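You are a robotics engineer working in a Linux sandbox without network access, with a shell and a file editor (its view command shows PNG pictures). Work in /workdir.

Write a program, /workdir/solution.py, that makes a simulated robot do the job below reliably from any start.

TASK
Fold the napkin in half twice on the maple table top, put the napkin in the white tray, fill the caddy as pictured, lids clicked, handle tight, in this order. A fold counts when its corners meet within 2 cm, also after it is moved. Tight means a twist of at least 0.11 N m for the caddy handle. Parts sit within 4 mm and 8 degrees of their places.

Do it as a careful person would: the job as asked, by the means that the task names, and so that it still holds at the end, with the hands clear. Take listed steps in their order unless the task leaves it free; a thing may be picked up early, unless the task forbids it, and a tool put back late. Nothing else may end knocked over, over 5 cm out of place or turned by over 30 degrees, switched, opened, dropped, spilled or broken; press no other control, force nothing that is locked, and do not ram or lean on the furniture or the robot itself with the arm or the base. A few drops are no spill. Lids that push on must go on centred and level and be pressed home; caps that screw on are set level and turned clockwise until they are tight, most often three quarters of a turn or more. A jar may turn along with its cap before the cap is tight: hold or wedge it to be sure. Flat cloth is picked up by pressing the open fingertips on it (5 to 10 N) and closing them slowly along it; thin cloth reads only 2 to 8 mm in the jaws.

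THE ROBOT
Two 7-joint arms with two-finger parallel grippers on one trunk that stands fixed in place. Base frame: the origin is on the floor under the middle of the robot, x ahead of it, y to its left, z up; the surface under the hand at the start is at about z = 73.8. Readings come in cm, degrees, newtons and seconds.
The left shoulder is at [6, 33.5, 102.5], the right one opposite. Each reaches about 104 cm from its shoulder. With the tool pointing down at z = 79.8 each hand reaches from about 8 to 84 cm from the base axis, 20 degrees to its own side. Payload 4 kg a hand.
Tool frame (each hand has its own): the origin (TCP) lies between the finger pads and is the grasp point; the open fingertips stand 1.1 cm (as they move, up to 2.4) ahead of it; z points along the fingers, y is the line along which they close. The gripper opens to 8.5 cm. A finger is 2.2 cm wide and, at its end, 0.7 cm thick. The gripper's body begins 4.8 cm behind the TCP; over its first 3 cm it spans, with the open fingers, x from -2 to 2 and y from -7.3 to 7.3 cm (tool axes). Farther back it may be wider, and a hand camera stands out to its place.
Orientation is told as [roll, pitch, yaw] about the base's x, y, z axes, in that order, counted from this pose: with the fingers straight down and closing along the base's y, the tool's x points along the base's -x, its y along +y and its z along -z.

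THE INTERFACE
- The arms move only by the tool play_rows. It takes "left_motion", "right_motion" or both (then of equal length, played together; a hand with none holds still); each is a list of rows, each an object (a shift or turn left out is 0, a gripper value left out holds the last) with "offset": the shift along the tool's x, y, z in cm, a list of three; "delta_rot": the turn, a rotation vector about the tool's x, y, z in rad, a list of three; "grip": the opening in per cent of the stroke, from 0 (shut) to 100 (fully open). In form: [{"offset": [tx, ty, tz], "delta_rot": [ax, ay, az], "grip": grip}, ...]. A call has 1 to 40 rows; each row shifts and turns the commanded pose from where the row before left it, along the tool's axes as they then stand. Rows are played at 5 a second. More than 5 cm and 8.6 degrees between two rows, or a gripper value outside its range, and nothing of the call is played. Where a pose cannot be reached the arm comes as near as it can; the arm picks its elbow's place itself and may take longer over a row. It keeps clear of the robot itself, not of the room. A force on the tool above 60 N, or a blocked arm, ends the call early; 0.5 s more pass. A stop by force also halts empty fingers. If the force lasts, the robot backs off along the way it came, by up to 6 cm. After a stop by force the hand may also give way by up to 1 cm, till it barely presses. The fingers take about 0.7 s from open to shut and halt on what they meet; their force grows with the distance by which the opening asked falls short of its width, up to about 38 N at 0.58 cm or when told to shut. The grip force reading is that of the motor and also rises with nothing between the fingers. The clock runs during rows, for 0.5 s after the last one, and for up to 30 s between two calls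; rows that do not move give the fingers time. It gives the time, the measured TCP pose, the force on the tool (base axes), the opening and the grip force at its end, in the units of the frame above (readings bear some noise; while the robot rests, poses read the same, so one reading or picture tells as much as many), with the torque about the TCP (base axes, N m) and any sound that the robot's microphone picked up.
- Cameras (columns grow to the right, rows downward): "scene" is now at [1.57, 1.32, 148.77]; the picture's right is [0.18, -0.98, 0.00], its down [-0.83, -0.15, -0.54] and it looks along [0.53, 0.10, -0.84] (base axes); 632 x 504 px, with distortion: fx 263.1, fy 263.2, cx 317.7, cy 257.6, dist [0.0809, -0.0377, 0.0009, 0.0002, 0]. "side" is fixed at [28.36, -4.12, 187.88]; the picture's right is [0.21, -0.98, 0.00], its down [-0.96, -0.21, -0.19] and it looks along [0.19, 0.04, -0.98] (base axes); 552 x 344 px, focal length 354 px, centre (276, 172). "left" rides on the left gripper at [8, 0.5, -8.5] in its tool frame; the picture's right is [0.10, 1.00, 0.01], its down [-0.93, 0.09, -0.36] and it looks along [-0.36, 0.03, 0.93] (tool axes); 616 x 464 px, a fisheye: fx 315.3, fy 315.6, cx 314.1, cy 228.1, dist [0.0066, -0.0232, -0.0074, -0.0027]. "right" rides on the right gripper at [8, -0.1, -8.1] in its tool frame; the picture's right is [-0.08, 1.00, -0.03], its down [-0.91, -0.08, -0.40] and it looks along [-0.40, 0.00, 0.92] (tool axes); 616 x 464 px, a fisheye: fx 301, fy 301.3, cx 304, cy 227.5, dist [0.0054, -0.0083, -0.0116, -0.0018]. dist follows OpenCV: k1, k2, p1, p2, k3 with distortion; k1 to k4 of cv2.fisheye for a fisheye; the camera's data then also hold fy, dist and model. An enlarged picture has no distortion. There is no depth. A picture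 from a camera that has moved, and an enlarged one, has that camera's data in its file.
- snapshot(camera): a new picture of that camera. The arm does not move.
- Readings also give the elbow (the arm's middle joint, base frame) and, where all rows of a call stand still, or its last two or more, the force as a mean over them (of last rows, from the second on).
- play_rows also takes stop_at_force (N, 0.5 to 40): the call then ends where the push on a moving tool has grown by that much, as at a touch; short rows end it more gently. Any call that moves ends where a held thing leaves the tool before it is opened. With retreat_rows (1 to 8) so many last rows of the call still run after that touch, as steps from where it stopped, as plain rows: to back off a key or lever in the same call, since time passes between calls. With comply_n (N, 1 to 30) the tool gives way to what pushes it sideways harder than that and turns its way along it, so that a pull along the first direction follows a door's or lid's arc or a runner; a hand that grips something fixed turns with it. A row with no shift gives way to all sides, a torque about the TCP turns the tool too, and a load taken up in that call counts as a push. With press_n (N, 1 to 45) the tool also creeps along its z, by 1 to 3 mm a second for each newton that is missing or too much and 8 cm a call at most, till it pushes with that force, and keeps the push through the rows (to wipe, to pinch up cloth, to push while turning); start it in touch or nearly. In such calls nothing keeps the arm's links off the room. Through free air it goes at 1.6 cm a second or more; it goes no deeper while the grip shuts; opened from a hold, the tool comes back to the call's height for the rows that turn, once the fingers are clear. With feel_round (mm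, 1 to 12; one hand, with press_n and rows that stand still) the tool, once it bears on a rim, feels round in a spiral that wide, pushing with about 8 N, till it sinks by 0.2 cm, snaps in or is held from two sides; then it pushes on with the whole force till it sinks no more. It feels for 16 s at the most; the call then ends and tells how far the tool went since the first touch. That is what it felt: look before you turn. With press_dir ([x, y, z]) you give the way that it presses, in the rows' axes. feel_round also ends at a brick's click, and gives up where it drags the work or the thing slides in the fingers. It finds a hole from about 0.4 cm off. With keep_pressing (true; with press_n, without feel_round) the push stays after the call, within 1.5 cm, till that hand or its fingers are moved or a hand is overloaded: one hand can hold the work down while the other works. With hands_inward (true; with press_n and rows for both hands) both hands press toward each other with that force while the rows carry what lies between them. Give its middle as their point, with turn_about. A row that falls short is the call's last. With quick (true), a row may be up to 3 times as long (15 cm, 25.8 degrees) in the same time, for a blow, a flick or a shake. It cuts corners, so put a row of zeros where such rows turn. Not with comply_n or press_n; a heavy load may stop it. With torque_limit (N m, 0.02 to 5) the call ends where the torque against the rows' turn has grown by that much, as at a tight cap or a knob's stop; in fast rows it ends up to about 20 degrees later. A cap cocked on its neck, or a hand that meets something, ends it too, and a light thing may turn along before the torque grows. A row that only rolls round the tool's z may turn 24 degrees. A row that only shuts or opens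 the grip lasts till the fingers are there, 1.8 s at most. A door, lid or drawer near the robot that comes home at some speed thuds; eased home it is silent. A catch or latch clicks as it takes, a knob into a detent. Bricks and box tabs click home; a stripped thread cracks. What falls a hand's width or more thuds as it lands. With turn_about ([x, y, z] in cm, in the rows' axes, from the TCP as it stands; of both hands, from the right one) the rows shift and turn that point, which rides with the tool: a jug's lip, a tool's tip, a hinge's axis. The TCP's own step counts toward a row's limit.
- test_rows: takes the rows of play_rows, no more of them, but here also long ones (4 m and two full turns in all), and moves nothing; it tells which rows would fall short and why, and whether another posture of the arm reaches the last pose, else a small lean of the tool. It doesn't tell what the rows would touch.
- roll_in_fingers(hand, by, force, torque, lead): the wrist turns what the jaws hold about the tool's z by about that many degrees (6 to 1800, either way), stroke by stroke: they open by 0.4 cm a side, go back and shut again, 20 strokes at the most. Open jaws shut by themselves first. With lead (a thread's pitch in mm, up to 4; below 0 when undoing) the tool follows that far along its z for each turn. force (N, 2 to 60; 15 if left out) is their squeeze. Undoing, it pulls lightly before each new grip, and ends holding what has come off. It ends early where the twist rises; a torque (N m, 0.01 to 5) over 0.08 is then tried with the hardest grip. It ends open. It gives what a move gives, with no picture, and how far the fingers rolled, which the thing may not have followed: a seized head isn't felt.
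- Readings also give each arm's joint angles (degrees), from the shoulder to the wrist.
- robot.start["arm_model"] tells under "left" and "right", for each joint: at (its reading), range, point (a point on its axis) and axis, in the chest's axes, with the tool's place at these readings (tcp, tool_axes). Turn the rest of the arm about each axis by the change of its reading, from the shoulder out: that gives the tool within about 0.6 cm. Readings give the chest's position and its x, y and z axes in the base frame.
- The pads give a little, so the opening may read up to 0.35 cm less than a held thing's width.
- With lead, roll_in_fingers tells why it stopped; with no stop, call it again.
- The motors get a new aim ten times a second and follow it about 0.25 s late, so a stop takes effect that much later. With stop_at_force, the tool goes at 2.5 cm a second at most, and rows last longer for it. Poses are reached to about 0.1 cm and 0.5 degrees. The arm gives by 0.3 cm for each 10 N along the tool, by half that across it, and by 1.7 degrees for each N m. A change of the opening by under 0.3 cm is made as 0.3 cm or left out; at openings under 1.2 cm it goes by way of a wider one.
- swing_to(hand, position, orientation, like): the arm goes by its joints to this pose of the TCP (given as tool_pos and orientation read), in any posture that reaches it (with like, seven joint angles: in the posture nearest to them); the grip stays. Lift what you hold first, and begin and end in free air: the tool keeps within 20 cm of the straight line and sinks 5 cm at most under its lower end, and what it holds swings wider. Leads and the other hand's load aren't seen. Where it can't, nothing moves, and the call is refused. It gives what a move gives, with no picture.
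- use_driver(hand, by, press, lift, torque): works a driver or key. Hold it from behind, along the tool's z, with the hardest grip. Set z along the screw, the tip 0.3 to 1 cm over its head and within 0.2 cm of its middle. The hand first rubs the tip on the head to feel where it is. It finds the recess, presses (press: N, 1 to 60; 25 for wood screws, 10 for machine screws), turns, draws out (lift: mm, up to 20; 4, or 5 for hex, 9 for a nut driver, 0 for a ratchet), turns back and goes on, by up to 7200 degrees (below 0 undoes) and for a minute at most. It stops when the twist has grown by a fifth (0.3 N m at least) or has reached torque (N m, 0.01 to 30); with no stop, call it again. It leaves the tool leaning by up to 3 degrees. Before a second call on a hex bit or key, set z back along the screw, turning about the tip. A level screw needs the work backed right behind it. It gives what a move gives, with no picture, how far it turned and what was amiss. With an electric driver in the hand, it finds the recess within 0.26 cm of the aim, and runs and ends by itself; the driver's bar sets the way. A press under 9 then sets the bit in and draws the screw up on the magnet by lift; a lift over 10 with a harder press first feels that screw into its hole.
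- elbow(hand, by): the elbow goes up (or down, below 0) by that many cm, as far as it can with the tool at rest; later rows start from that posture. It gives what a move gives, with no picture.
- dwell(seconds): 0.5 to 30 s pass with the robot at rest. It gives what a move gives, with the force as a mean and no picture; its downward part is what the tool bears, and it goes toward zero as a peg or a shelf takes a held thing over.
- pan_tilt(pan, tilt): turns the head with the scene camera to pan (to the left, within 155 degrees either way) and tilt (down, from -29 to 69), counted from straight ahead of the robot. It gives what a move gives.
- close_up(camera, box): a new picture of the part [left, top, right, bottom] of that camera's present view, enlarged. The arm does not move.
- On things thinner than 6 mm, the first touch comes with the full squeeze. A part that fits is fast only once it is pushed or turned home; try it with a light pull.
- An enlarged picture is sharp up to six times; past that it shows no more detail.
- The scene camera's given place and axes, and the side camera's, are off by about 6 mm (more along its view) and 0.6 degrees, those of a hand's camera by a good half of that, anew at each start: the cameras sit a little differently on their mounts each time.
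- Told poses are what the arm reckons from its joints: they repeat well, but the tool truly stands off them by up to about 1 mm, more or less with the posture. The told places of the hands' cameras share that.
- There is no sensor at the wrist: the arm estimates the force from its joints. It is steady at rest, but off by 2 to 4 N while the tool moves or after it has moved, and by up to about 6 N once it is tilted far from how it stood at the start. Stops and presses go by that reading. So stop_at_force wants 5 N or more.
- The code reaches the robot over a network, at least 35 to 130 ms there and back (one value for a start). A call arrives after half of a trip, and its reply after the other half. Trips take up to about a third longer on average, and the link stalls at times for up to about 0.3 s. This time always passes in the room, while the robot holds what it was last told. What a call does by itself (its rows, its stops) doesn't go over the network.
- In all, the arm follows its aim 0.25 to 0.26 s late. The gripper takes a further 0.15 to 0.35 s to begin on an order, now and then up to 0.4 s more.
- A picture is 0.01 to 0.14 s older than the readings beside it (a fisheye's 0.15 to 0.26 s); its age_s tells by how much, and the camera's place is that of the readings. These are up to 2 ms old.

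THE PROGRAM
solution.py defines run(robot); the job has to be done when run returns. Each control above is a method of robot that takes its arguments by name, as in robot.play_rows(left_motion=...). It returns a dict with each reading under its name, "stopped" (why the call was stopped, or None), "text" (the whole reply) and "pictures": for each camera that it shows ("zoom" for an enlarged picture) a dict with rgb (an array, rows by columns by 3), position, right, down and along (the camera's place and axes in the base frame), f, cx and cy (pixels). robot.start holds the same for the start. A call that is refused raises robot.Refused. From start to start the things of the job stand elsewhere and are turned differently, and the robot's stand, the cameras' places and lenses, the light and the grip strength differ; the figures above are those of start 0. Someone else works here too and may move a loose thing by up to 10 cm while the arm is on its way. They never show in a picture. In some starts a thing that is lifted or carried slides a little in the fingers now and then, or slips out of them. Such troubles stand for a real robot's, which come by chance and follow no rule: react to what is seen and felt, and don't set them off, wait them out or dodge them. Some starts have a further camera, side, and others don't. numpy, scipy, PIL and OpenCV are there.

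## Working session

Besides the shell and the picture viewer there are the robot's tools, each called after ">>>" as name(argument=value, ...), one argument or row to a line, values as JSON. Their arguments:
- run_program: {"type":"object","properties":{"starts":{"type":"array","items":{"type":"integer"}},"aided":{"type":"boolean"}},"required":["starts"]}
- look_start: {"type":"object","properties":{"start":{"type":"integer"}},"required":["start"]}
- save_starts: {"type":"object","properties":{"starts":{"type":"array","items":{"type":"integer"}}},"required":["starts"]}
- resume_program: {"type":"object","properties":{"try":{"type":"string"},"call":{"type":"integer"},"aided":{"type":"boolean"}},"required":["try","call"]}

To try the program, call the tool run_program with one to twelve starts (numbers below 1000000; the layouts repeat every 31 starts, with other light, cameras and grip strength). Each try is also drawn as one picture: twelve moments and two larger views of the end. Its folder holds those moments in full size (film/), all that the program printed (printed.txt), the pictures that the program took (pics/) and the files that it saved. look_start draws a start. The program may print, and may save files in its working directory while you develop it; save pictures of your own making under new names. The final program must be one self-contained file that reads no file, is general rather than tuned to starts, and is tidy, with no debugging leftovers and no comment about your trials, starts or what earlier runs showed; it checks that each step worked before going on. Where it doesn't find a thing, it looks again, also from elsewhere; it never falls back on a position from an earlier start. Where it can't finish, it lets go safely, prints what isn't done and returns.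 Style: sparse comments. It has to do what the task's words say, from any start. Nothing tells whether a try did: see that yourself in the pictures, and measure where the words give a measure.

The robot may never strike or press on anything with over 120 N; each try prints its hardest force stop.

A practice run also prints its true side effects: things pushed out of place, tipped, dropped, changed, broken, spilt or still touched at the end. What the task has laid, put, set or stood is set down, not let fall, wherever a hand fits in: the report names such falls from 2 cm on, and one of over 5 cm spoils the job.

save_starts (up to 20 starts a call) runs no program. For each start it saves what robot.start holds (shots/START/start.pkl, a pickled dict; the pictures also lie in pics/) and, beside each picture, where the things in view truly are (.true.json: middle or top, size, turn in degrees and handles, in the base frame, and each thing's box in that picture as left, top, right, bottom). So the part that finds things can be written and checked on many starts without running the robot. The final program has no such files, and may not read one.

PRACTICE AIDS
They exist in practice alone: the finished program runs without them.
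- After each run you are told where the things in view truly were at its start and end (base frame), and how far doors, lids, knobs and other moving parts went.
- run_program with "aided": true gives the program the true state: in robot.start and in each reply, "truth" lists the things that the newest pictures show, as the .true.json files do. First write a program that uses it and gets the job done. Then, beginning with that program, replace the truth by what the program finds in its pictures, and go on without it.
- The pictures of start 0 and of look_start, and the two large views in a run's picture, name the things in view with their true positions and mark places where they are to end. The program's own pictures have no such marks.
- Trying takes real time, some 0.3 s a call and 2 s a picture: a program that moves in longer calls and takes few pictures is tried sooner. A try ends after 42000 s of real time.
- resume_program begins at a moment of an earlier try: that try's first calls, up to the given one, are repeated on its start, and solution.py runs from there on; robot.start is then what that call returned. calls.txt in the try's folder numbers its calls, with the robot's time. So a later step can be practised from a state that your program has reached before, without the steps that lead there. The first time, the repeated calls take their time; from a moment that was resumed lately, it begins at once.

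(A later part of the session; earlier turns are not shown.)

```bash
cd /workdir && cat src/e_site.py; cat dev/devlib.py dev/t5.py dev/u5.py dev/mk.sh
```

```text
ROUGH_TABLE_HEIGHT = 74.
STAND_FRONT = 17.
HANDLE, LYING_HANDLE = ('handle', 'wooden'), ('lying handle', 'wooden')
FINDERS = {'shaker': find_shakers, 'lid': find_lids}

Stance = collections.namedtuple('Stance', 'cost pos axes')

# A part's mark is the point on it that the pictures give; tipped is what a quarter turn makes of it.
Kind = collections.namedtuple('Kind', 'radius height length mark tipped')
KINDS = {'shaker': Kind(SHAKER_RADIUS, SHAKER_HEIGHT, 0, SHAKER_HEIGHT, None),
         'lid': Kind(LID_RADIUS, LID_HEIGHT, 0, LID_HEIGHT, None),
         'handle': Kind(HANDLE_RADIUS, HANDLE_LENGTH, 0, HANDLE_LENGTH, None),
         'lying shaker': Kind(SHAKER_RADIUS, 2 * SHAKER_RADIUS, SHAKER_HEIGHT, SHAKER_RADIUS, 'shaker'),
         'lying lid': Kind(LID_RADIUS, 2 * LID_RADIUS, LID_HEIGHT, LID_RADIUS, 'lid'),
         'lying handle': Kind(HANDLE_RADIUS, 2 * HANDLE_RADIUS, HANDLE_LENGTH, HANDLE_RADIUS, 'handle'),
         'upturned lid': Kind(LID_RADIUS, LID_HEIGHT, 0, LID_HEIGHT, 'lying lid')}


def hand_balls(gap):
    """The hand as balls in the tool frame: x, y, z and radius."""
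    reach, pad = tip_reach(gap), gap / 2
    finger = [(x, pad + 0.4 + 0.1 * z, reach - z, 0.45) for x in (-0.7, 0.7) for z in (0.45, 1.3, 2.2)]
    finger += [(0, pad + 0.8, reach - 3.4, 1.1), (0, pad + 1.5, reach - 5.2, 1.6), (0, 3.2 + pad / 2, -6.3, 2.)]
    half = np.array(finger + [(0, 1.6, -6.6, 2.)])
    body = [(0, 0, -12, 4.3), (0, 0, -18, 4.8), (0, 0, -24, 4.8), (0, 0, -30, 5.5), (-4.8, 0, -12.5, 2.2)]
    camera = [(8.6, 0, -9.7, 2.2), (6, 0, -12, 1.5), (5.5, 0, -18, 4.2)]
    return np.vstack([half, half * [1, -1, 1, 1], body, camera])


def part_posts(name, part):
    kind = KINDS[name[0]]
    end = max(0, kind.length / 2 - 1.2)
    return [(*(part.xy + s * way(part.yaw)), kind.radius + 0.3 * bool(s), part.foot + kind.height) for s in {-end, 0, end}]


def tilted(yaws, tilts):
    """All these yaws with all these leans about the line along which the fingers close."""
    yaws, tilts = (np.ravel(v).astype(float) for v in np.meshgrid(yaws, tilts))
    return yaws, (way(yaws) * tilts).T


class Site:
    """What stands where on the table, and how the hands get about between it."""

    def __init__(self, bot):
        self.bot = bot
        self.ahead = bot.state['head pan, tilt'][0]
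        self.table = self.caddy = self.tray = self.cloth = self.scene = self.arm = self.stood_at = None
        self.heap, self.refuted = [], []
        self.parts = {}
        self.fitted = {}

    def level(self, height):
        return self.table.z + height

    def well(self, colour):
        return self.caddy.xy + spun(WELLS[colour], self.caddy.yaw)

    def in_tray(self, xy, margin):
        return np.abs((xy - self.tray.xy) @ way(self.tray.yaw + np.array([0, 90]))).max(-1) < TRAY_HALF + margin

    def posts(self, skip=()):
        """Everything on the table as upright cylinders: x, y, radius and height."""
        posts = [post for name, part in self.parts.items() if name not in skip for post in part_posts(name, part)]
        posts += [(*(self.caddy.xy if name == HANDLE else self.well(name[1])), KINDS[name[0]].radius, top)
                  for name, top in self.fitted.items() if name not in skip]
        if 'caddy' not in skip:
            posts += [(*(self.caddy.xy + spun(offset, self.caddy.yaw)), 1.7, CADDY_HEIGHT)
                      for offset in itertools.product(np.linspace(-5.1, 5.1, 5), repeat=2)]
        if 'tray' not in skip:
            rim = Outline.square(TRAY_HALF - 0.6, 0.3, 14).placed(self.tray.xy, self.tray.yaw)
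            posts += [(p.real, p.imag, 0.8, TRAY_HEIGHT) for p in rim.points]
        if 'napkin' not in skip:
            posts += self.heap
        return np.array(posts)

    def room(self, centres, radii, skip=()):
        """The distance from each ball to the nearest thing on the table."""
        heights = centres[..., 2] - self.table.z
        room = np.full(heights.shape, 30.)
        posts = self.posts(skip)
        flat = centres.reshape(-1, 3)[:, :2]
        posts = posts[np.all((posts[:, :2] > flat.min(0) - 10) & (posts[:, :2] < flat.max(0) + 10), axis=1)]
        for x, y, radius, top in posts:
            aside, above = np.hypot(centres[..., 0] - x, centres[..., 1] - y) - radius, heights - top
            room = np.minimum(room, np.hypot(np.maximum(aside, 0), np.maximum(above, 0))
                              + np.minimum(np.maximum(aside, above), 0))
        for foot, yaw in self.table.boards:
            behind, across = ((centres[..., :2] - foot) @ way(yaw + a) for a in (0, 90))
            beyond = np.array([(BOARD_SLOPE * heights - behind - 0.5) * 0.89, behind - BOARD_FOOT,
                               np.abs(across) - BOARD_HALF - 0.5, heights - BOARD_HEIGHT])
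            room = np.minimum(room, np.linalg.norm(np.maximum(beyond, 0), axis=0) + np.minimum(beyond.max(0), 0))
        return room - radii

    def room_at(self, xy, skip=()):
        return self.room(np.insert(np.asarray(xy, float), 2, self.table.z, axis=-1), 0., skip)

    def clearance(self, pos, axes, gap, skip=(), load=()):
        """The room that the hand and its load have at each of many poses."""
        balls = np.vstack([hand_balls(gap), *load])
        centres = pos[:, None] + np.einsum('nij,mj->nmi', axes, balls[:, :3])
        in_channel = np.clip(np.minimum(-self.table.local(centres)[..., 0], centres[..., 0] - STAND_FRONT), 0, None)
        over_table = np.hypot(np.maximum(centres[..., 2] - self.table.z, 0), in_channel) - balls[:, 3]
        over_table = np.where(balls[:, 2] < -4, over_table, 30)
        return np.minimum(self.room(centres, balls[:, 3], skip), over_table).min(1)

    def stances(self, arm, point, depth, yaws, leans, gap, skip=(), best_lean=0.):
        """Poses that have the point this deep along the fingers, each with a cost for strain and lack of room."""
        axes = tool(yaws, leans)
        pos = point - axes[..., 2] * depth
        room = self.clearance(pos, axes, gap, skip)
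        cost = (arm.strain(pos, axes, yaws) + 0.6 * np.linalg.norm(leans - best_lean, axis=1)
                + 80 * np.maximum(0, 0.5 - room) + 5 * np.maximum(0, 2 - room))
        return [Stance(*stance) for stance in zip(cost, pos, axes)]

    def stance(self, *arguments, **options):
        return min(self.stances(*arguments, **options), key=lambda stance: stance.cost)

    def route(self, arm, pos, R, gap=None, skip=(), load=()):
        """Poses that lead up, across and down to a pose, no higher than the things between demand."""
        widest = max(arm.gap, gap or 0)
        for z in min(arm.pos[2], pos[2]) + np.arange(0, 42, 1.5):
            first = arm.within_reach(at(arm.pos, max(z, arm.pos[2])), arm.axes)
            last = arm.within_reach(at(pos, max(z, pos[2])), R)
            across = arm.path(last, R, start=(first, arm.axes), speed=1.5)
            room = self.clearance(*map(np.array, zip(*across)), widest, skip, load)
            if room.min() > 1:
                break
        poses = arm.path(first) if norm(first - arm.pos) > 0.1 else []
        poses += poses[-1:] + arm.path(last, R, start=(first, arm.axes), speed=3.5 if len(load) else 4.5)
        return poses + (poses[-1:] + arm.path(pos, R, start=poses[-1]) if norm(last - pos) > 0.1 else [])

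    def travel(self, arm, pos, R, gap=None, skip=(), load=()):
        for _ in range(2):
            poses = self.route(arm, pos, R, gap, skip, load)
            stopped = arm.play(arm.rows(poses + poses[-1:] * 2, gap))
            if stopped and len(load):
                raise Trouble(stopped)
            if norm(arm.pos - pos) < 0.8 and angle_between(arm.axes, R) < 2.5:
                return
            blocked = norm(arm.force) > 9
            self.unwind(arm, pos, R)
            if blocked:
                break
        raise Trouble(f'the {arm.name} hand does not reach its place')

    def unwind(self, arm, pos, R):
        """Take up a fresh posture high above a pose."""
        arm.move(arm.within_reach(at(arm.pos, max(arm.pos[2], self.level(30))), arm.axes))
        with contextlib.suppress(Trouble):
            arm.swing(arm.within_reach(at(pos, max(pos[2], self.level(34))), R), R)

    def parking(self, arm):
        bearing = arm.side * 38 + self.ahead * (1.5 if arm.side * self.ahead > 0 else 0.5)
        return at(arm.shoulder[:2] + 35 * way(bearing), ROUGH_TABLE_HEIGHT + 33), tool(bearing + 180)

    def park(self, *arms):
        """Take the hands out of the head camera's view."""
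        motions = {}
        for arm in arms or self.bot.arms:
            pos, R = self.parking(arm)
            if norm(arm.pos - pos) > 2:
                motions[arm] = arm.rows(self.route(arm, pos, R) if self.tray else arm.path(pos, R))
        if motions:
            self.bot.play(motions)
        for arm in motions:
            if arm.joints[5] < 0 or arm.joints[1] < -10 or norm(arm.pos - self.parking(arm)[0]) > 5:
                self.unwind(arm, *self.parking(arm))

    def explore(self):
        """Find the table, the caddy and the tray, turning the head where they are not in view."""
        straight = self.ahead
        for pan in (0, -30, 30, -60, 60):
            self.ahead = straight + pan
            self.park()
            self.bot.call('pan_tilt', pan=self.ahead, tilt=53)
            self.scene = view = self.bot.panorama()
            self.bot.whites['scene'] = view.white = white_of(view.rgb)
            self.table = Table(view, ROUGH_TABLE_HEIGHT)
            self.bot.wood = view.wood = self.table.wood
            if self.take_stock():
                self.arm = min(self.bot.arms, key=lambda arm: norm(self.caddy.xy - arm.shoulder[:2]) + 8 * arm.side)
                return
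        raise Trouble('the caddy and the tray are not to be seen')

    def survey(self):
        self.park()
        self.scene = self.bot.panorama()
        self.take_stock()

    def take_stock(self):
        view, table = self.scene, self.table
        caddy = find_caddy(view, table.spot(28, 35), 42, self.level(CADDY_HEIGHT), table.in_view) or self.caddy
        tray = find_tray(view, table.spot(28, 70), 48, self.level(TRAY_HEIGHT), table.in_view) or self.tray
        if not (caddy and tray):
            return False
        self.caddy, self.tray = caddy, tray
        known, self.parts = self.parts, {}
        for name, part in known.items():
            seen = name[0] not in FINDERS and part.score > 0.5 and self.sight(view, name, part.xy, 2., part.foot)
            if seen:
                self.parts[name] = part._replace(xy=seen.xy)
        self.add_sightings(view, table.spot(28, table.local(caddy.xy)[1] + 10), 42)
        self.cloth = Cloth(self, view, table.spot(24, table.local(tray.xy)[1] - 18), 44)
        self.heap = self.cloth.posts()
        return True

    def look_at_tray(self):
        view = self.bot.zoom('scene', at(self.tray.xy, self.table.z), 26)
        self.tray = find_tray(view, self.tray.xy, 28, self.level(TRAY_HEIGHT), self.table.in_view) or self.tray

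    def look_at_cloth(self, middle, radius=22):
        self.cloth = Cloth(self, self.bot.zoom('scene', at(middle, self.table.z), radius), middle, radius + 8)
        self.heap = self.cloth.posts()
        if self.cloth.area < 20:
            raise Trouble('the napkin is not to be seen')

    def sight(self, view, name, middle, radius, foot=0., allowed=None):
        """Where a picture shows this part round about a place, or None."""
        (kind, colour), allowed = name, allowed or within(middle, radius)
        z = self.level(foot + KINDS[kind].mark)
        if name == HANDLE:
            seen = find_upright_handle(view, middle, radius, z)
        elif kind == 'lying shaker':
            seen = find_lying_shaker(view, middle, radius, z, allowed, colour)
        elif KINDS[kind].length:
            seen = find_lying(view, middle, radius, z, allowed, LID_PROFILE if colour in HUES else HANDLE_PROFILE, colour)
        else:
            found = FINDERS[kind.split()[-1]](view, middle, radius + 4, z, allowed)
            seen = next((part for part in found if hue_gap(part.shade, colour) < 40), None)
        return seen and seen._replace(foot=foot)

    def state_of(self, name):
        """The name under which a part is known, whichever way up it is, or None."""
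        return next((other for other in (*self.parts, *self.fitted)
                     if other[1] == name[1] and other[0].split()[-1] == name[0].split()[-1]), None)

    def add_sightings(self, view, middle, half):
        """Note the parts in a picture that are not yet known."""
        for kind, find in FINDERS.items():
            seen = by_colour(find(view, middle, half, self.level(KINDS[kind].mark), self.unclaimed))
            self.parts.update({(kind, colour): part for colour, part in seen.items() if not self.state_of((kind, colour))})
        self.add_fallen(view, HANDLE, middle, half)

    def add_fallen(self, view, name, middle, half):
        """Look for a missing part on its side, also on top of the caddy."""
        if self.state_of(name):
            return
        lying = (f'lying {name[0].split()[-1]}', name[1])
        seen = [(lying, self.sight(view, lying, middle, half, 0., self.off_tray))]
        if name[1] in HUES or self.stood_at is not None:
            seen.append((lying, self.sight(view, lying, self.caddy.xy, CADDY_HALF, CADDY_HEIGHT, self.on_caddy)))
        if name[1] not in HUES and self.stood_at is not None:
            seen.append((HANDLE, self.sight(view, HANDLE, self.stood_at, 12)))
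        name, part = max(seen, key=lambda pair: pair[1].score if pair[1] else 0)
        if part:
            self.parts[name] = part

    def unclaimed(self, view, xy, z):
        """Which places on a level are in view and do not show a thing that is known already."""
        free = self.table.in_view(view, xy, z)
        claims = [(self.caddy.xy, CADDY_HALF, CADDY_HEIGHT), (self.tray.xy, TRAY_HALF, TRAY_HEIGHT)]
        claims += [(part.xy, 1.7, height) for name, part in self.parts.items() if name != LYING_HANDLE
                   for height in np.arange(KINDS[name[0]].height, 0, -1.4)]
        claims += [(self.well(name[1]), 1.7, height) for name, top in self.fitted.items() if name != HANDLE
                   for height in (top, top - 2)]
        for middle, radius, height in claims:
            seen_at = view.eye[:2] + (middle - view.eye[:2]) * (view.eye[2] - z) / (view.eye[2] - self.level(height))
            free &= np.linalg.norm(xy - seen_at, axis=-1) > radius
        return free & (self.table.local(xy)[..., 1] < self.table.local(self.tray.xy)[1] + 5)

    def unrefuted(self, xy):
        return np.all([np.linalg.norm(xy - spot, axis=-1) > 2.5 for spot in self.refuted], axis=0)

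    def off_tray(self, view, xy, z):
        """A strip of wood between the tray and the napkin can look like the handle."""
        return self.unclaimed(view, xy, z) & ~self.in_tray(xy, 4.) & self.unrefuted(xy)

    def on_caddy(self, view, xy, z):
        return within(self.caddy.xy, CADDY_HALF + 1)(view, xy, z) & self.unrefuted(xy)

    def bareness(self, spots, radius):
        """The share of bare wood round each spot."""
        photo = Photo(self.scene, self.caddy.xy, 45, self.table.z, 0.25)
        return photo.read(photo.mean(np.abs(photo.tint - self.table.wood) < 0.16, radius), spots)

    def feel_table(self):
        """Find the table's height by touching a bare spot beside the caddy."""
        arm, table = self.arm, self.table
        spots = Plan(self.caddy.xy, 30, 1.5).xy
        bare = self.bareness(spots, 4.5)
        room = np.minimum(self.room_at(spots), table.local(spots).min(2))
        worth = (60 * bare + 3 * np.minimum(room, 7) - 0.1 * np.linalg.norm(spots - table.spot(16, 36), axis=2)
                 - np.maximum(0, np.abs(np.linalg.norm(spots - arm.shoulder[:2], axis=2) - 50) - 16))
        spot = spots[np.unravel_index(worth.argmax(), worth.shape)]
        _, pos, R = self.stance(arm, at(spot, table.z), tip_reach(0), *tilted(range(0, 360, 15), [0]), 0)
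        self.travel(arm, pos + 9 * UP, R, 0)
        arm.move(pos + 4 * UP, R)
        if not arm.move(pos - 4 * UP, R, speed=0.4, stop_at_force=6):
            raise Trouble('the table top was not felt')
        table.z = arm.tip[2]
        arm.shift(5 * UP)

    def landmarks(self, view):
        """Where a picture shows the rings and the round parts."""
        marks, top = {}, self.level(CADDY_HEIGHT)
        caddy = find_caddy(view, self.caddy.xy, 12, top, within(self.caddy.xy, 3))
        for colour in WELLS if caddy else ():
            xy, _, share = snap(view, RING, caddy.xy + spun(WELLS[colour], caddy.yaw), 0, top, 0.2, turns=False)
            marks['ring', colour] = at(xy, top), share
        for name, part in self.parts.items():
            top = self.level(KINDS[name[0]].mark)
            if name[0] in FINDERS and view.sees(at(part.xy, top), 40):
                for seen in FINDERS[name[0]](view, part.xy, 6, top, within(part.xy, 2.5))[:1]:
                    marks[name] = at(seen.xy, top), seen.score
        return {name: view.project(point) for name, (point, share) in marks.items() if share > 0.7}

    def calibrate(self):
        """Look at the caddy from several sides and find how the cameras truly sit on their mounts."""
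        arm, bot = self.arm, self.bot
        crowd = np.mean([self.caddy.xy] + [part.xy for part in self.parts.values()], axis=0)
        shots = [(0, self.scene, self.landmarks(self.scene))]
        for roll, height, share in ((-100, 20, 0.6), (-40, 11, 0.), (20, 22, 1.), (100, 13, 0.2)):
            point = at(self.caddy.xy + share * (crowd - self.caddy.xy), self.level(height))
            outward = arm.bearing(point)
            yaws, tilts = np.meshgrid(outward + 180 + roll + np.array([-15, 0, 15]), np.arange(0, 31, 5))
            _, pos, R = self.stance(arm, point, 0, yaws.ravel(), np.outer(tilts, way(outward)), STROKE)
            self.travel(arm, pos, R, STROKE)
            view = bot.look(arm.name)
            if len(shots) == 1:
                bot.whites[arm.name] = view.white = self.cast_of(view)
            shots.append((1, view, self.landmarks(view)))
        errors = adjust_mounts(shots, self.caddy, self.parts, self.table.z)
        bot.errors['scene'], bot.errors[arm.name] = errors
        self.scene = self.scene.remounted(errors[0], self.scene.axes)
        self.table = Table(self.scene, self.table.z)
        self.take_stock()

    def cast_of(self, view):
        """A camera's colour cast, from how it shows the bare wood."""
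        photo = Photo(self.scene, view.eye, 14, self.table.z, 0.5)
        rgb = view.sample(photo.points(self.table.z))
        shades = tint(rgb[(np.abs(photo.tint - self.table.wood) < 0.1) & (rgb.max(2) < 250) & (rgb.max(2) > 70)])
        return np.median(shades.real) + 1j * np.median(shades.imag) - self.table.wood if len(shades) else 0j


def adjust_mounts(shots, caddy, parts, table):
    """The mounting errors of the head's and the hand's camera that make all pictures agree."""
    names = [name for name in parts if name[0] in FINDERS]

    def misses(guess):
        places = {('ring', colour): at(guess[12:14] + spun(well, guess[14]), table + CADDY_HEIGHT)
                  for colour, well in WELLS.items()}
        places.update({name: at(xy, table + KINDS[name[0]].mark) for name, xy in zip(names, guess[15:].reshape(-1, 2))})
        result = [guess[:12] / np.repeat([0.7, 0.6, 0.4, 0.35], 3)]
        for camera, view, marks in shots:
            view = view.remounted(guess[6 * camera:6 * camera + 6], view.axes)
            result += [(view.project(places[name]) - pixel) / 0.6 for name, pixel in marks.items()]
        return np.concatenate(result)

    guess = np.concatenate([np.zeros(12), caddy.xy, [caddy.yaw]] + [parts[name].xy for name in names])
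    for loss in ('soft_l1', 'cauchy'):
        guess = optimize.least_squares(misses, guess, loss=loss, f_scale=2.5).x
    log('calib', guess[:12], 'rms', np.sqrt(np.mean(misses(guess)[12:] ** 2)) * 0.6, [len(s[2]) for s in shots])  # DEV
    return guess[:6], guess[6:12]


# ---- dev helpers ----
import time, pickle, os, re
_LOG = open('log.txt', 'w', buffering=1)
np.set_printoptions(precision=2, suppress=True, linewidth=200)
def log(*a): _LOG.write(' '.join(map(str,a))+'\n')
def print(*a): log('PRINT',SPY.n,*a)
class Spy:
    def __init__(s, robot):
        s._r = robot; s.Refused = robot.Refused; s.n = 0; s.t0 = time.time(); s.truth = {}
        s.resumed = None
        s.start = robot.start
        if 'arm_model' not in robot.start or robot.start.get('time_s', 1) > 0:
            k = int(re.search(r'start(\d+)', os.getcwd()).group(1))
            s.start = pickle.load(open(f'/workdir/dev/starts/{k}.pkl', 'rb')); s.resumed = robot.start
        else:
            k = int(re.search(r'start(\d+)', os.getcwd()).group(1))
            pickle.dump(dict(robot.start), open(f'/workdir/dev/starts/{k}.pkl', 'wb'))
        s.k = k; s.begin = s.now = robot.start.get('time_s', 0)
        for t in (s.start.get('truth') or []) + (robot.start.get('truth') or []): s.truth[t['name']] = t
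    def over(s): return s.now > s.begin + P.get('cap', 600)
    def __getattr__(s, name):
        def f(**kw):
            t = time.time(); s.n += 1
            try: o = getattr(s._r, name)(**kw)
            except s.Refused as e:
                log(f'  #{s.n} {name} REFUSED {e}'); raise
            if s.resumed is not None and not s.begin: s.begin = o.get('time_s', 0)
            s.now = o.get('time_s', s.now)
            for th in o.get('truth') or []: s.truth[th['name']] = th
            hs = [h for h in ('left', 'right') if h + '_motion' in kw or kw.get('hand') == h]
            ex = ' '.join(f"{h[0].upper()} {o[h+'_tool_pos']} {o[h+'_orientation']} F{o[h+'_force']} g{o[h+'_finger_gap']} j{[round(x) for x in o[h+'_joint angles']]}" for h in hs if h + '_tool_pos' in o)
            opt = {k: v for k, v in kw.items() if 'motion' not in k and k not in ('hand', 'position', 'orientation', 'like')}
            log(f"  #{s.n} {name} {opt or ''} r{time.time()-t:.1f} t{o.get('time_s','')} {ex} {(o.get('stopped') or '')[:150]}")
            return o
        return f
def dev_bot(robot):
    global SPY
    SPY = Spy(robot); bot = Bot(SPY)
    if SPY.resumed is not None:
        bot.state.update(SPY.resumed)
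        if 'left_tool_pos' not in SPY.resumed: bot.wait(0.5)
        bot.look('scene')
    return bot
def nap(tag=''):
    n = SPY.truth.get('napkin')
    if n: log('NAP', tag, n['own_corners'], 'open', n['lies_open'], 'top', n['top_z'], {k: v for k, v in n.items() if k not in ('own_corners', 'lies_open', 'top_z', 'box', 'name', 'corners')})
    return n and np.array(n['own_corners'])

FS=[]
_fi=Folder.__init__
def _finit(s,p): _fi(s,p); FS[:]=[s]
Folder.__init__=_finit
def checkpoint(site,tag):
    """state for resume_program"""
    b=site.bot; plain=lambda s:s and tuple(s)
    d=dict(errors=b.errors,whites=b.whites,wood=b.wood,table=dict(site.table.__dict__),caddy=plain(site.caddy),tray=plain(site.tray),parts={n:tuple(p) for n,p in site.parts.items()},
           fitted=site.fitted,ahead=site.ahead,arm=site.arm.name,heap=site.heap,n=SPY.n,F=[(f.folds,f.place and (f.place.arm.name,f.place.corner,f.place.yaw+90*f.place.arm.side),f.corners_toward) for f in FS])
    pickle.dump(d,open(f'state_{tag}.pkl','wb'))
def restore(site,path):
    d=pickle.load(open(path,'rb')); b=site.bot
    b.errors,b.whites,b.wood=d['errors'],d['whites'],d['wood']; site.table=Table.__new__(Table); site.table.__dict__.update(d['table'])
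    site.caddy,site.tray=Sighting(*d['caddy']),Sighting(*d['tray']); site.parts={n:Sighting(*p) for n,p in d['parts'].items()}
    site.fitted,site.ahead,site.arm,site.heap=d['fitted'],d['ahead'],getattr(b,d['arm']),d['heap']; SPY.n+=d['n']
def check(site):
    T=SPY.truth
    nm=lambda n:'caddy handle' if n[1]=='wooden' else n[1]+(' sprinkle shaker' if n[0].endswith('shaker') else ' shaker lid')
    if T: log('CHECK z %.2f'%(site.table.z-T['maple table top']['top'][2]),len(site.parts),np.array([norm(p.xy-T[nm(n)]['centre'][:2]) for n,p in site.parts.items() if nm(n) in T]))
def guarded(f):
    def run(robot):
        try: f(dev_bot(robot))
        except Exception:
            import traceback; log(traceback.format_exc())
    return run
SHOTS=[0]
def snapshot(site):
    """table-aligned top view with mask outline and corners"""
    tb,c=site.table,site.cloth; k=0.14
    S,Tt=np.meshgrid(np.arange(42,-4,-k),np.arange(80,20,-k),indexing='ij')
    xy=tb.corner+S[...,None]*tb.inward+Tt[...,None]*tb.leftward
    im=c.view.sample(np.dstack([xy,np.full(S.shape,tb.z+.2)])).copy()
    m=c.read(c.mask,xy)>0.5; im[m&~ndimage.binary_erosion(m)]=(0,255,0)
    px=lambda p:tuple(int(v) for v in ((np.array([42,80])-tb.local(p))/k)[::-1])
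    for q in c.corners: cv2.circle(im,px(q.xy),7,(255,0,0),1)
    n=SPY.truth.get('napkin')
    if n:
        cs=np.array(n['own_corners'])
        for i,p in enumerate(cs): cv2.putText(im,str(i),px(p),0,0.45,(255,255,0),1)
        D=np.linalg.norm(cs[:,None]-cs,axis=2)
        log('NAP',SHOTS[0],'call',SPY.n,n['lies_open'],*((' '.join('%.1f,%.1f,%.1f'%(*tb.local(p),p[2]-tb.z) for p in cs),'near',np.sort(D,1)[:,1].round(1),'spread %.1f'%D.max()) if np.sort(D,1)[:,1].max()<6 else ()))
    cv2.imwrite(f'pics/9{SHOTS[0]:02d}.png',im[:,:,::-1]); checkpoint(site,SHOTS[0]); dump(site,SHOTS[0]); SHOTS[0]+=1
def dump(site,tag):
    d=dict(site.cloth.view.__dict__); d['rgb']=cv2.imencode('.jpg',d['rgb'],[cv2.IMWRITE_JPEG_QUALITY,98,cv2.IMWRITE_JPEG_SAMPLING_FACTOR,cv2.IMWRITE_JPEG_SAMPLING_FACTOR_444])[1]
    pickle.dump((d,SPY.truth.get('napkin')),open(f'view_{tag}.pkl','wb'))
def resumed(bot,run,tag):
    site=Site(bot); restore(site,f'/workdir/runs/{run}/state_{tag}.pkl'); site.survey(); SHOTS[0]=10*(tag//10+1)
    F=Folder(Picker(site))
    for f in pickle.load(open(f'/workdir/runs/{run}/state_{tag}.pkl','rb')).get('F',[]):
        F.folds,F.corners_toward=f[0],f[2]; F.place=f[1] and Turner(F.draper,getattr(bot,f[1][0]),*f[1][1:])
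    return site,F
def hanging(site,tag='HANG',arms=None):
    if not SPY.truth: return
    b=site.bot; tb=site.table; m=np.mean([a.tip for a in arms or b.arms],0); keep(b.zoom('scene',m-7*UP,16))
    log(tag,' '.join('%.1f,%.1f,%.1f'%(*(tb.local(p)-tb.local(m)),p[2]-m[2]) for p in np.array(SPY.truth['napkin']['own_corners'])))

import json
P={}
def params(**d):
    q=json.load(open('/workdir/dev/queue.json')); P.update(d)
    if q: P.update(q[0]); log('PARAMS',q[0]); json.dump(q[1:],open('/workdir/dev/queue.json','w'))
KEPT=[0]
def keep(view,flip=False):
    cv2.imwrite(f'pics/k{KEPT[0]:02d}.png',view.rgb[::-1,::-1,::-1] if flip else view.rgb[:,:,::-1]); KEPT[0]+=1
def lag(site):
    if not P.get('lag'): return
    b=site.bot; b.wait(0.5); c=np.array(SPY.truth['napkin']['own_corners']); log(' lag',np.linalg.norm(c-b.right.tip,axis=1).round(1),b.left.gap,b.right.gap)
def lag2(site,tag=''):
    b=site.bot; b.wait(0.5); c=site.table.local(np.array(SPY.truth['napkin']['own_corners']))
    log(' ',tag,'len %.1f lag %.1f %.1f across %.1f %.1f s %.1f %.1f mid %.1f'%(c[0,1]-c[1,1],c[3,1]-c[0,1],c[1,1]-c[2,1],c[3,0]-c[0,0],c[2,0]-c[1,0],c[0,0],c[1,0],c[:,1].mean()-site.table.local(b.right.tip)[1]),b.left.gap,b.right.gap)
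def ridge(site):
    if SPY.truth: keep(site.bot.zoom('scene',(site.bot.left.tip+site.bot.right.tip)/2,14))
def corners(site,tag=''):
    if not SPY.truth: return
    site.bot.look('scene'); tb=site.table
    log(' ',tag,' '.join('%.1f,%.1f,%.1f'%(*tb.local(p),p[2]-tb.z) for p in np.array(SPY.truth['napkin']['own_corners'])),'g',site.bot.left.gap,site.bot.right.gap,'call',SPY.n)
def verdict(site):
    if not SPY.truth: return
    site.park(); site.bot.look('scene'); T=SPY.truth; c=T['sprinkle caddy']; z=T['maple table top']['top'][2]; c0=[t for t in SPY.start['truth'] if t['name']=='sprinkle caddy'][0]
    f=lambda n,xy:'%.2f/%.1f'%(norm(np.array(T[n]['centre'][:2])-xy),T[n]['centre'][2]-z) if n in T else '?'
    yaw=site.caddy.yaw+wrap(c['yaw']-site.caddy.yaw,90); w=lambda k:np.array(c['centre'][:2])+spun(WELLS[k],yaw)
    log('END caddy %.1f %d'%(norm(np.subtract(c['centre'],c0['centre'])),wrap(c['yaw']-c0['yaw'])),'H',f('caddy handle',c['centre'][:2]),'S',*[f(k+' sprinkle shaker',w(k)) for k in WELLS],'L',*[f(k+' shaker lid',w(k)) for k in WELLS])
@guarded
def run(bot):
    P['cap']=520
    site=Site(bot)
    site.explore(); site.feel_table(); site.calibrate(); check(site); snapshot(site)
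    p=Picker(site); F=Folder(p); log('lane',F.lane())
    try: F.fold_away(); log('NAPKIN DONE',SPY.now)
    except Trouble as t: log('NAPKIN FAILED',t)
@guarded
def run(bot):
    params(run='083_start29',tag=5,cap=200)
    site,F=resumed(bot,P['run'],P['tag']); tb=site.table
    a,b=site.cloth.near_corners()
    if tb.local(a.xy)[0]<0.5:
        m=(a.xy+b.xy)/2+21*tb.inward; F.draper.slide(m,tb.yaw+90,[(m+3*tb.inward,0)]); F.look()
    try: F.fold_away(); log('NAPKIN DONE',SPY.now)
    except Trouble as t: log('NAPKIN FAILED',t)
#!/bin/bash
# mk.sh exp.py : library + dev helpers + experiment -> solution.py
cd /workdir; cat src/*.py dev/devlib.py "$@" > solution.py; python3 -m py_compile solution.py
```

```bash
cd /workdir && cat dev/l.sh dev/s2.sh dev/pv.py dev/z.py dev/vw.py; ls runs | tail -8; dev/l.sh 103_start17 180 194; echo; dev/l.sh 103_start12 226 239
```

```text
#!/bin/bash
# l.sh run from to : log lines without pictures
cd /workdir; d=${1:-$(ls runs | tail -1)}; [ "$d" = . ] && d=$(ls runs | tail -1)
awk -v a=${2:-0} -v b=${3:-99999} '/^  #/{n=substr($1,2)+0} n>=a&&n<=b' runs/$d/log.txt | grep -v -E "snapshot|close_up" | sed -E 's/play_rows //; s/ r[0-9.]+ / /; s/, /,/g; s/^ +//' | cut -c1-${4:-230}
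#!/bin/bash
# s2.sh n [width] : compact stories of the last n runs
cd /workdir; for d in $(ls runs | tail -${1:-1}); do echo == $d; dev/s1.sh $d 140 | sed -E 's/strays[^|]*\|//g; s/CHECK[^|]*\|//; s/\|  (half|over)[^|]*//g; s/\|  down[^|]*//g; s/\|slide [LR] [0-9]\b//g; s/ -?[0-9.]+,[0-9.]+,-?[0-9.]+ -?[0-9.]+,[0-9.]+,-?[0-9.]+ -?[0-9.]+,[0-9.]+,-?[0-9.]+ -?[0-9.]+,[0-9.]+,-?[0-9.]+ near/ near/g; s/ c[0-9]+ / /g; s/str [0-9.]+ -> ([0-9.]+) pull ([-0-9.]+) [0-9]/str \1\/\2/g; s/[][()]//g; s/  +/ /g' | cut -c1-${2:-2400}; done; date
# pv.py cols width run:idx,idx run:idx ... -> pics/m.png  (idx = file-name prefix)
import sys,glob,cv2,numpy as np
cols,w=int(sys.argv[1]),int(sys.argv[2]); ims=[]
for a in sys.argv[3:]:
    d,ix=a.split(':')
    for i in ix.split(','):
        for f in sorted(glob.glob(f'/workdir/runs/{d}/pics/{i}*.png' if i!='9' else f'/workdir/runs/{d}/pics/9??.png')):
            im=cv2.imread(f); im=cv2.resize(im,(w,int(w*im.shape[0]/im.shape[1])),interpolation=cv2.INTER_AREA)
            cv2.putText(im,f.split('/')[-3][9:]+' '+f.split('/')[-1][:-4],(3,12),0,0.45,(0,255,0)); ims.append(im)
h=max(i.shape[0] for i in ims); ims=[np.pad(i,((0,h-i.shape[0]),(0,0),(0,0))) for i in ims]
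while len(ims)%cols: ims.append(ims[0]*0)
cv2.imwrite('/workdir/pics/m.png',np.vstack([np.hstack(ims[i:i+cols]) for i in range(0,len(ims),cols)]))
import sys
exec(open('dev/vw.py').read())
ims=[]
for a in sys.argv[1:]:
    run,tag,s,t,r=a.split(':'); site,tr=load(run,int(tag)); v=site.cloth.view; tb=site.table
    p=at(tb.spot(float(s),float(t)),tb.z); c=v.project(p); k=norm(v.project(p+at(tb.leftward,0))-c)*float(r)
    M=np.array([[200/k,0,200-c[0]*200/k],[0,200/k,200-c[1]*200/k]]); im=cv2.warpAffine(v.rgb,M,(400,400),flags=cv2.INTER_CUBIC)
    for i,q in enumerate(tr['own_corners']):
        x=(M@np.r_[v.project(q),1]).astype(int); cv2.circle(im,tuple(x.tolist()),2,(255,0,0),-1); cv2.putText(im,str(i),tuple((x+3).tolist()),0,0.4,(255,255,0))
    ims.append(im)
while len(ims)%4 and len(ims)>4: ims.append(ims[0]*0)
cv2.imwrite('pics/m.png',np.vstack([np.hstack(ims[i:i+4]) for i in range(0,len(ims),4)])[:,:,::-1])
# offline: load(run,tag) -> site with .cloth, truth
import pickle,glob,types
src=''.join(open(f).read() for f in sorted(glob.glob('/workdir/src/*.py')))
exec(compile(src,'src','exec'))
np.set_printoptions(precision=2,suppress=True,linewidth=200)
def log(*a): pass
def snapshot(*a): pass
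class Fake:
    Refused=KeyError
    def __init__(s,k): s.start=pickle.load(open(f'/workdir/dev/starts/{k}.pkl','rb'))
def load(run,tag):
    k=int(run.split('start')[1]); bot=Bot(Fake(k)); site=Site(bot); b=bot
    d=pickle.load(open(f'/workdir/runs/{run}/state_{tag}.pkl','rb'))
    b.errors,b.whites,b.wood=d['errors'],d['whites'],d['wood']; site.table=Table.__new__(Table); site.table.__dict__.update(d['table'])
    site.caddy,site.tray=Sighting(*d['caddy']),Sighting(*d['tray']); site.parts={n:Sighting(*p) for n,p in d['parts'].items()}
    site.fitted,site.ahead,site.arm,site.heap=d['fitted'],d['ahead'],getattr(b,d['arm']),d['heap']
    v,truth=pickle.load(open(f'/workdir/runs/{run}/view_{tag}.pkl','rb')); v['rgb']=cv2.imdecode(v['rgb'],1)
    view=View.__new__(View); view.__dict__.update(v)
    site.cloth=Cloth(site,view,site.table.spot(17,48),36)
    return site,truth
102_start23
102_start8
103_start10
103_start12
103_start17
103_start19
103_start3
103_start8
#180  t371.6 R [30.9,-57.4,107.15] [0.0,0.0,135.6] F[0.1,0.8,-0.7] g6.04 j[-21,5,26,97,-2,79,3] 
NAP 13 call 182 0.27 -1.9,44.0,0.4 -1.5,43.3,0.0 -2.1,42.9,0.1 -2.4,43.9,0.2 near [0.5 0.7 0.7 0.5] spread 1.2
packet [[-2.6,44.3],[1.9,27.5]] [ 17.38  16.75 281.83]
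#184  t374.5 L [31.16,24.52,88.99] [42.8,-2.6,-163.0] F[-0.7,3.0,2.0] g6.0 j[-61,26,-38,143,-50,36,52] 
#185 elbow {'by': 25} t375.6 L [31.18,24.53,89.01] [42.8,-2.5,-163.0] F[-0.4,2.1,1.7] g6.0 j[-56,24,-32,143,-52,38,56] 
#186  t378.4 L [31.05,22.71,87.8] [45.6,-1.7,-164.1] F[-1.1,2.5,2.1] g6.0 j[-73,43,-63,145,-29,16,29] 
#187  t380.0 L [31.08,22.78,104.25] [45.4,-1.7,-164.0] F[-1.6,2.2,1.7] g6.0 j[-116,21,-103,128,-30,58,12] 
#188 swing_to REFUSED it found no way there; nothing moved
#189  t382.6 L [30.56,17.17,96.01] [53.9,0.7,-166.3] F[-1.4,2.3,1.6] g6.0 j[-81,44,-86,145,-26,18,13] 
#190  t383.8 L [30.61,17.1,104.29] [53.6,0.8,-166.4] F[-1.2,2.5,2.2] g6.0 j[-99,34,-106,136,-28,38,3] 
#191 swing_to REFUSED it found no way there; nothing moved
PRINT 191 the left hand does not reach its place; looking again
#192  t386.2 L [34.46,53.58,106.85] [0.2,-0.4,-144.0] F[-1.4,-0.8,-0.5] g6.0 j[-92,18,-72,94,17,81,-19] 
NAP 14 call 194 0.27 -1.9,44.0,0.4 -1.5,43.3,0.0 -2.1,42.9,0.1 -2.4,43.9,0.2 near [0.5 0.7 0.7 0.5] spread 1.2
packet [[-2.6,44.3],[1.9,27.5]] [ 17.38  16.75 281.83]

#226  t476.3 R [35.9,-51.0,107.17] [0.1,0.0,148.9] F[-0.7,1.1,-0.1] g5.97 j[-45,6,-15,96,2,78,-2] 
NAP 16 call 228 0.26 -2.0,53.0,0.3 -1.7,53.5,0.0 -2.2,53.3,-0.2 -2.3,53.1,-0.3 near [0.6 0.6 0.2 0.2] spread 0.8
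packet [[-2.5,53.7],[0.0,37.5]] [ 16.47  16.89 275.38]
#230  t479.7 L [27.27,40.97,87.54] [47.0,-11.6,-154.3] F[1.4,1.6,2.0] g6.09 j[-102,50,-57,125,0,52,15] 
#231 elbow {'by': 25} t482.3 L [27.27,40.97,87.54] [47.2,-11.7,-154.3] F[1.3,0.6,2.1] g6.09 j[-70,34,-9,126,-30,62,55] 
#232  t484.8 L [29.1,28.8,75.17] [73.8,0.5,-165.0] F[3.5,1.4,6.9] g6.09 j[-74,79,-19,126,-38,44,90] 
#233 {'stop_at_force': 10} t486.3 L [29.43,27.62,75.24] [74.0,0.1,-164.6] F[1.9,3.0,4.1] g6.09 j[-74,80,-20,127,-40,41,91] stopped in row 3 (left hand): the force on the tool changed by as much as was asked; the commanded pose now
#234 {'stop_at_force': 15} t487.4 L [29.45,27.42,75.3] [74.2,0.2,-164.8] F[3.1,0.4,5.4] g6.09 j[-74,80,-20,127,-40,41,91] stopped in row 2 (left hand): the force on the tool changed by as much as was asked; the commanded pose now 
#235 {'stop_at_force': 20} t490.0 L [30.34,23.94,75.22] [74.2,0.6,-164.5] F[2.5,3.1,2.7] g6.09 j[-74,85,-26,131,-45,32,94] stopped in row 5 (left hand): the force on the tool changed by as much as was asked; the commanded pose now
#236  t491.8 L [29.06,28.68,75.22] [74.1,0.2,-165.1] F[2.8,-2.3,5.5] g6.09 j[-75,79,-19,126,-38,44,89] 
PRINT 236 the hand met something on its way beneath the corners; looking again
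#237  t495.4 L [24.05,63.59,106.44] [0.6,-0.8,-120.7] F[0.6,-2.0,0.4] g6.09 j[-56,7,5,96,-1,78,2] 
NAP 17 call 239 0.26 -2.0,53.0,0.3 -1.7,53.5,0.0 -2.2,53.3,-0.2 -2.3,53.1,-0.3 near [0.6 0.6 0.2 0.2] spread 0.8
packet [[-2.5,53.8],[0.0,37.5]] [ 16.48  16.89 275.38]
```

```bash
cd /workdir && ls runs/103_start17 runs/103_start17/film | head -70; cat dev/s1.sh; dev/s2.sh 6 1800
```

```text
runs/103_start17:
calls.txt
film
film.png
log.txt
pics
printed.txt
solution.py
state_0.pkl
state_1.pkl
state_10.pkl
state_11.pkl
state_12.pkl
state_13.pkl
state_14.pkl
state_15.pkl
state_16.pkl
state_17.pkl
state_18.pkl
state_19.pkl
state_2.pkl
state_20.pkl
state_21.pkl
state_22.pkl
state_3.pkl
state_4.pkl
state_5.pkl
state_6.pkl
state_7.pkl
state_8.pkl
state_9.pkl
view_0.pkl
view_1.pkl
view_10.pkl
view_11.pkl
view_12.pkl
view_13.pkl
view_14.pkl
view_15.pkl
view_16.pkl
view_17.pkl
view_18.pkl
view_19.pkl
view_2.pkl
view_20.pkl
view_21.pkl
view_22.pkl
view_3.pkl
view_4.pkl
view_5.pkl
view_6.pkl
view_7.pkl
view_8.pkl
view_9.pkl

runs/103_start17/film:
00_0s.png
01_30s.png
02_64s.png
03_91s.png
04_115s.png
05_148s.png
06_197s.png
07_235s.png
08_281s.png
09_334s.png
10_438s.png
11_520s.png
#!/bin/bash
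# s1.sh run : one-line-ish story
cd /workdir; grep -v -E "^  #|^  File|^    |^Traceback|^calib|^places|^$|^HANG|^take|^hollow" runs/$1/log.txt | sed -E "s/np.float64//g; s/'//g; s/, /,/g; s/ call / c/; s/left/L/g; s/right/R/g; s/pinched/P/; s/stretched/str/; s/NAP /N/" | cut -c1-${2:-130} | uniq | tr '\n' '|'; echo
== 103_start10
N0 0.23|lane 46.158896615490114|P 3 R,32.3,40.7,0.72|N1 0.37|PRINT 49 the L hand does not reach its place; looking again|N2 0.35|N3 0.37|P 2 R,22.2,43.7,0.88|N4 0.28|P 16 L,6.1,50.4,0.65|str 36.6/3.7|N5 0.32|P 16 L,13.3,50.3,0.4|str 32.3/5.1|N6 0.24|P 1 R,19.3,36.1,0.2|str 26.0/1.0|N7 0.72|N8 0.73|P 16 L,3.2,56.2,0.2|str 40.9/2.7|N9 0.23|P 16 L,17.2,47.7,0.68|str 27.9/2.7|N10 0.55|N11 0.55|P 1 R,4.3,51.7,0.59|str 25.7/1.3|N12 0.66|N13 0.66|P 1 R,3.3,36.6,0.2|str 41.1/1.3|N14 0.23|N15 0.33|P 2 R,28.8,36.6,0.65|N16 0.36|P 16 L,7.1,57.0,0.52|str 36.9/3.2|N17 0.3|P 1 R,15.2,36.8,0.59|str 31.0/2.6|N18 0.83|N19 0.81|N20 0.89|NAPKIN FAILED the napkin does not lie folded in the tray|
== 103_start12
N0 0.23|lane 41.50821133373912|P 2 L,24.7,39.2,1.0|N1 0.24|P 7 R,15.5,32.4,0.2|str 29.2/3.1|N2 0.44|P 7 R,8.9,37.3,0.2|str 30.2/2.5|N3 0.29|P 8 L,19.2,55.5,0.15|str 33.2/2.7|N4 0.78|N5 0.79|N6 0.84|P 12 L,7.7,57.6,0.65,R,5.7,27.2,0.41|str 31.3/1.6|N7 0.85|lengths 26.48 26.65 span 31.3 side 15.68 -16.29|N8 0.8|N9 0.41 near 4.8 4.8 3.4 3.4 spread 32.7|fold at 11.15 11.57 11.66 11.77 11.89| opened -0.2,26.8,-4.7 -1.7,26.9,-3.7 -0.9,58.8,-4.4 -0.8,58.7,-4.8 g 4.05 4.05 c168|N10 0.5 near 1.6 1.6 0.2 0.2 spread 31.0|packet 2.3,59.2,-4.0,27.9 31.93 16.54 533.84|N11 0.5 near 1.3 1.3 0.1 0.1 spread 31.1|packet 2.3,59.2,-3.0,27.7 31.92 16.63 536.11|pull 0.7|N12 0.48 near 0.7 0.7 0.2 0.2 spread 31.1|arc 14 -25.0,-3.0,-13.0,24.0|N13 0.26 near 0.5 0.6 0.2 0.2 spread 0.8|packet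 2.6,59.0,0.7,42.8 16.35 16.95 276.95|N14 0.26 near 0.7 0.7 0.1 0.1 spread 0.8|packet -2.4,53.8,-0.2,37.5 16.44 16.88 274.52|N15 0.26 near 0.6 0.6 0.2 0.2 spread 0.8|packet -2.5,53.8,0.0,37.5 16.46 16.89 275.38|N16 0.26 near 0.6 0.6 0.2 0.2 spread 0.8|packet -2.5,53.7,0.0,37.5 16.47 16.89 275.38|PRINT 236 the hand met something on its way beneath the corners; looking again|N17 0.26 near 0.6 0.6 0.2 0.2 spread 0.8|packet -2.5,53.8,0.0,37.5 16.48 16.89 275.38|N18 0.26 near 0.6 0.6 0.2 0.2 spread 0.8|packet -2.5,53.7,0.0,37.5 16.46 16.89 275.47|N19 0.26 near 0.6 0.6 0.2 0.2 spread 0.8|packet -2.5,53.8,0.0,37.5 16.45 16.89 275.56|NAPKIN FAILED the napkin does not lie folded in the tray|
== 103_start17
N0 0.24|lane 40.77628353547878|P 4 R,34.8,40.0,0.21|N1 0.35|N2 0.32|P 0 L,5.5,41.2,0.15|str 41.0/0.3|N3 0.25|P 3 R,13.1,38.9,0.15|str 30.4/2.3|N4 0.76|N5 0.76|N6 0.83|P 9 L,9.0,56.8,0.61,R,5.4,26.5,0.29|str 31.3/0.9|N7 0.83|lengths 26.15 26.47 span 31.3 side 16.53 -15.12|N8 0.81|N9 0.4 near 4.6 4.4 4.4 4.6 spread 32.5|fold at 11.57 11.38 11.34 11.29 10.33| opened -0.7,53.1,-4.4 -0.8,22.0,-4.7 -0.8,21.2,-4.4 -1.7,53.1,-4.0 g 4.05 3.95 c143|N10 0.5 near 1.4 0.7 0.7 1.4 spread 31.1|packet -3.2,53.2,1.6,21.4 32.21 16.33 527.94|pull 0.4|N11 0.48 near 0.3 0.7 0.7 0.3 spread 31.2|arc 24 -22.0,24.0,-11.0,-3.0|N12 0.27 near 0.6 0.7 0.7 0.6 spread 1.1|packet 0.1,37.8,0.9,21.3 16.47 17.16 280.48|N13 0.27 near 0.5 0.7 0.7 0.5 spread 1.2|packet -2.6,44.3,1.9,27.5 17.38 16.75 281.83|PRINT 191 the L hand does not reach its place; looking again|N14 0.27 near 0.5 0.7 0.7 0.5 spread 1.2|packet -2.6,44.3,1.9,27.5 17.38 16.75 281.83|PRINT 203 the L hand does not reach its place; looking again|N15 0.27 near 0.5 0.7 0.7 0.5 spread 1.2|packet -2.6,44.3,1.9,27.5 17.38 16.75 281.83|PRINT 215 the L hand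 does not reach its place; looking again|N16 0.27 near 0.5 0.7 0.7 0.5 spread 1.2|packet -2.6,44.3,1.9,27.5 17.38 16.75 281.79|PRINT 227 the L hand does not reach its place; looking again|N17 0.27 near 0.5 0.7 0.7 0.5 spread 1.2|packet -2.6,44.3,1.9,27.4 17.41 16.77 281.88|PRINT 239 the L hand does not reach its place; looking again|N18 0.27 near 0.5 0.7 0.7 0.5 spread 1.2|packet -2.6,44.3,1.9,27.5 17.38 16.75 281.86|PRINT 253 the L hand does not reach its place; looking again|N19 0.27 near 0.5 0.7 0.7 0.5 spread 1.2|packet -2.6,44.3,1.9,27.4 17.41 16.75 281.79|PRINT 265 the L hand does not reach its place; looking again|N20 0.27 near 0.5 0.7 0.7 0.5 spread 1.2|packet -2.6,44.3,1.9,27.4 17.41 16.7
== 103_start19
N0 0.22|lane 44.99442097372918|parts 8 312|P 7 L,22.1,55.0,0.28|N1 0.18 near 5.9 5.9 1.9 1.9 spread 19.7|N2 0.21 near 4.8 4.8 2. 2. spread 18.6|P 21 R,15.7,25.8,0.48|N3 0.27|P 19 L,10.9,40.7,0.2|str 29.1/2.8|N4 0.49|P 14 R,3.8,47.7,0.72|slipped R|N5 0.45|N6 0.38|P 13 R,6.2,43.2,0.68|str 41.2/0.7|N7 0.38|P 10 L,11.3,49.1,0.88|slipped L|N8 0.41|N9 0.39|P 9 L,2.9,38.8,0.68|str 40.9/1.9|N10 0.34|P 16 L,15.5,46.5,0.6|str 26.6/1.7|N11 0.61|N12 0.61|P 14 R,3.8,50.9,0.68|str 26.9/1.4|N13 0.7|N14 0.68|N15 0.68|P 8 L,4.2,33.9,0.64|N16 0.35|N17 0.29|P 13 R,5.7,48.0,0.72|str 41.2/1.2|N18 0.22|N19 0.29|NAPKIN FAILED the napkin does not lie folded in the tray|
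== 103_start3
N0 0.24|lane 43.52928216534144|P 0 R,33.4,37.9,0.23|N1 0.37|N2 0.32|P 3 L,4.5,41.0,0.2|str 40.9/1.8|N3 0.23|P 0 R,18.0,40.6,0.68|str 24.4/2.9|N4 0.5|P 1 R,4.9,45.9,0.52|str 29.5/2.3|N5 0.68|N6 0.68|N7 0.67|P 10 L,16.3,59.4,0.56,R,6.0,32.0,0.48|str 31.8/2.6|N8 0.83|lengths 26.39 26.46 span 31.8 side 16.29 -15.69|N9 0.78|N10 0.41 near 2.7 2.7 3.2 3.2 spread 32.8|fold at 11.7 12.08 12.16 12.28 13.88| opened -1.2,61.3,-2.9 -1.8,60.9,-3.7 -1.1,29.3,-3.8 -0.8,29.8,-3.1 g 4.0 4.04 c156|N11 0.49 near 0.8 0.8 0.9 0.9 spread 30.7|packet 2.6,61.2,-3.5,30.1 31.64 16.85 534.4 |N12 0.49 near 0.9 0.9 1. 1. spread 30.9|packet 2.6,61.1,-3.3,29.9 31.75 16.9 537.59|pull 0.8|N13 0.46 near 0.9 0.9 0.6 0.6 spread 31.4|arc 15 -26.0,-2.0,-10.0,26.0|N14 0.26|packet 3.0,61.0,0.9,44.4 16.8 16.8 278.19|N15 0.26|packet -2.2,48.7,-0.1,31.8 16.99 16.8 277.78|N16 0.26|packet -2.3,48.3,0.1,31.5 17.01 16.82 278.46|N17 0.26|packet -2.3,48.3,0.2,31.4 17.05 16.82 278.84|N18 0.26|packet -2.5,48.1,0.2,31.2 17.1 16.82 278.75|N19 0.26|packet -2.5,48.1,0.2,31.2 17.05 16.83 278.66|N20 0.26|packet -2.4,48.2,0.2,31.3 17.09 16.83 278.89|N21 0.26|packet -2.5,48.1,0.2,31.2 17.09 16.79 278.68|N22 0.26|packet -2.4,48.1,0.2,31.2 17.09 16.8 278.73|N23 0.26|packet -2.5,48.1,0.2,31.2 17.09 16.79 278.64|NAPKIN FAILED the napkin does not lie folded in the tray|
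== 103_start8
N0 0.23|lane 43.26454164258497|P 1 L,33.4,39.7,0.2|N1 0.37|P 0 R,14.2,35.6,0.67|slipped R|N2 0.33|N3 0.26|N4 0.2|P 0 R,9.1,46.6,0.2|str 41.1/1.7|N5 0.23|P 0 R,13.2,40.1,0.76|str 30.6/3.5|N6 0.67|N7 0.67|P 1 R,3.1,33.2,0.59|str 40.8/1.2|N8 0.2|P 0 L,16.7,45.4,0.67|str 24.1/3.2|N9 0.39|P 1 L,7.4,46.5,0.67|slipped L|N10 0.3|N11 0.28|P 0 L,4.1,41.7,0.25|str 40.6/3.4|N12 0.15|N13 0.25|P 1 R,19.4,43.0,0.25|N14 0.11 near 4.2 1.2 4.2 1.2 spread 18.3|N15 0.15 near 4.5 1.7 4.5 1.7 spread 16.4|P 0 L,16.8,37.3,0.25|N16 0.25|N17 0.22|P 0 R,9.2,39.8,1.12|str 34.7/1.5|N18 0.33|P 1 L,12.3,50.9,0.56|str 31.9/1.8|N19 0.71|N20 0.71|N21 0.78|NAPKIN FAILED the napkin does not lie folded in the tray|
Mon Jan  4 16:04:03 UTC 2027
```

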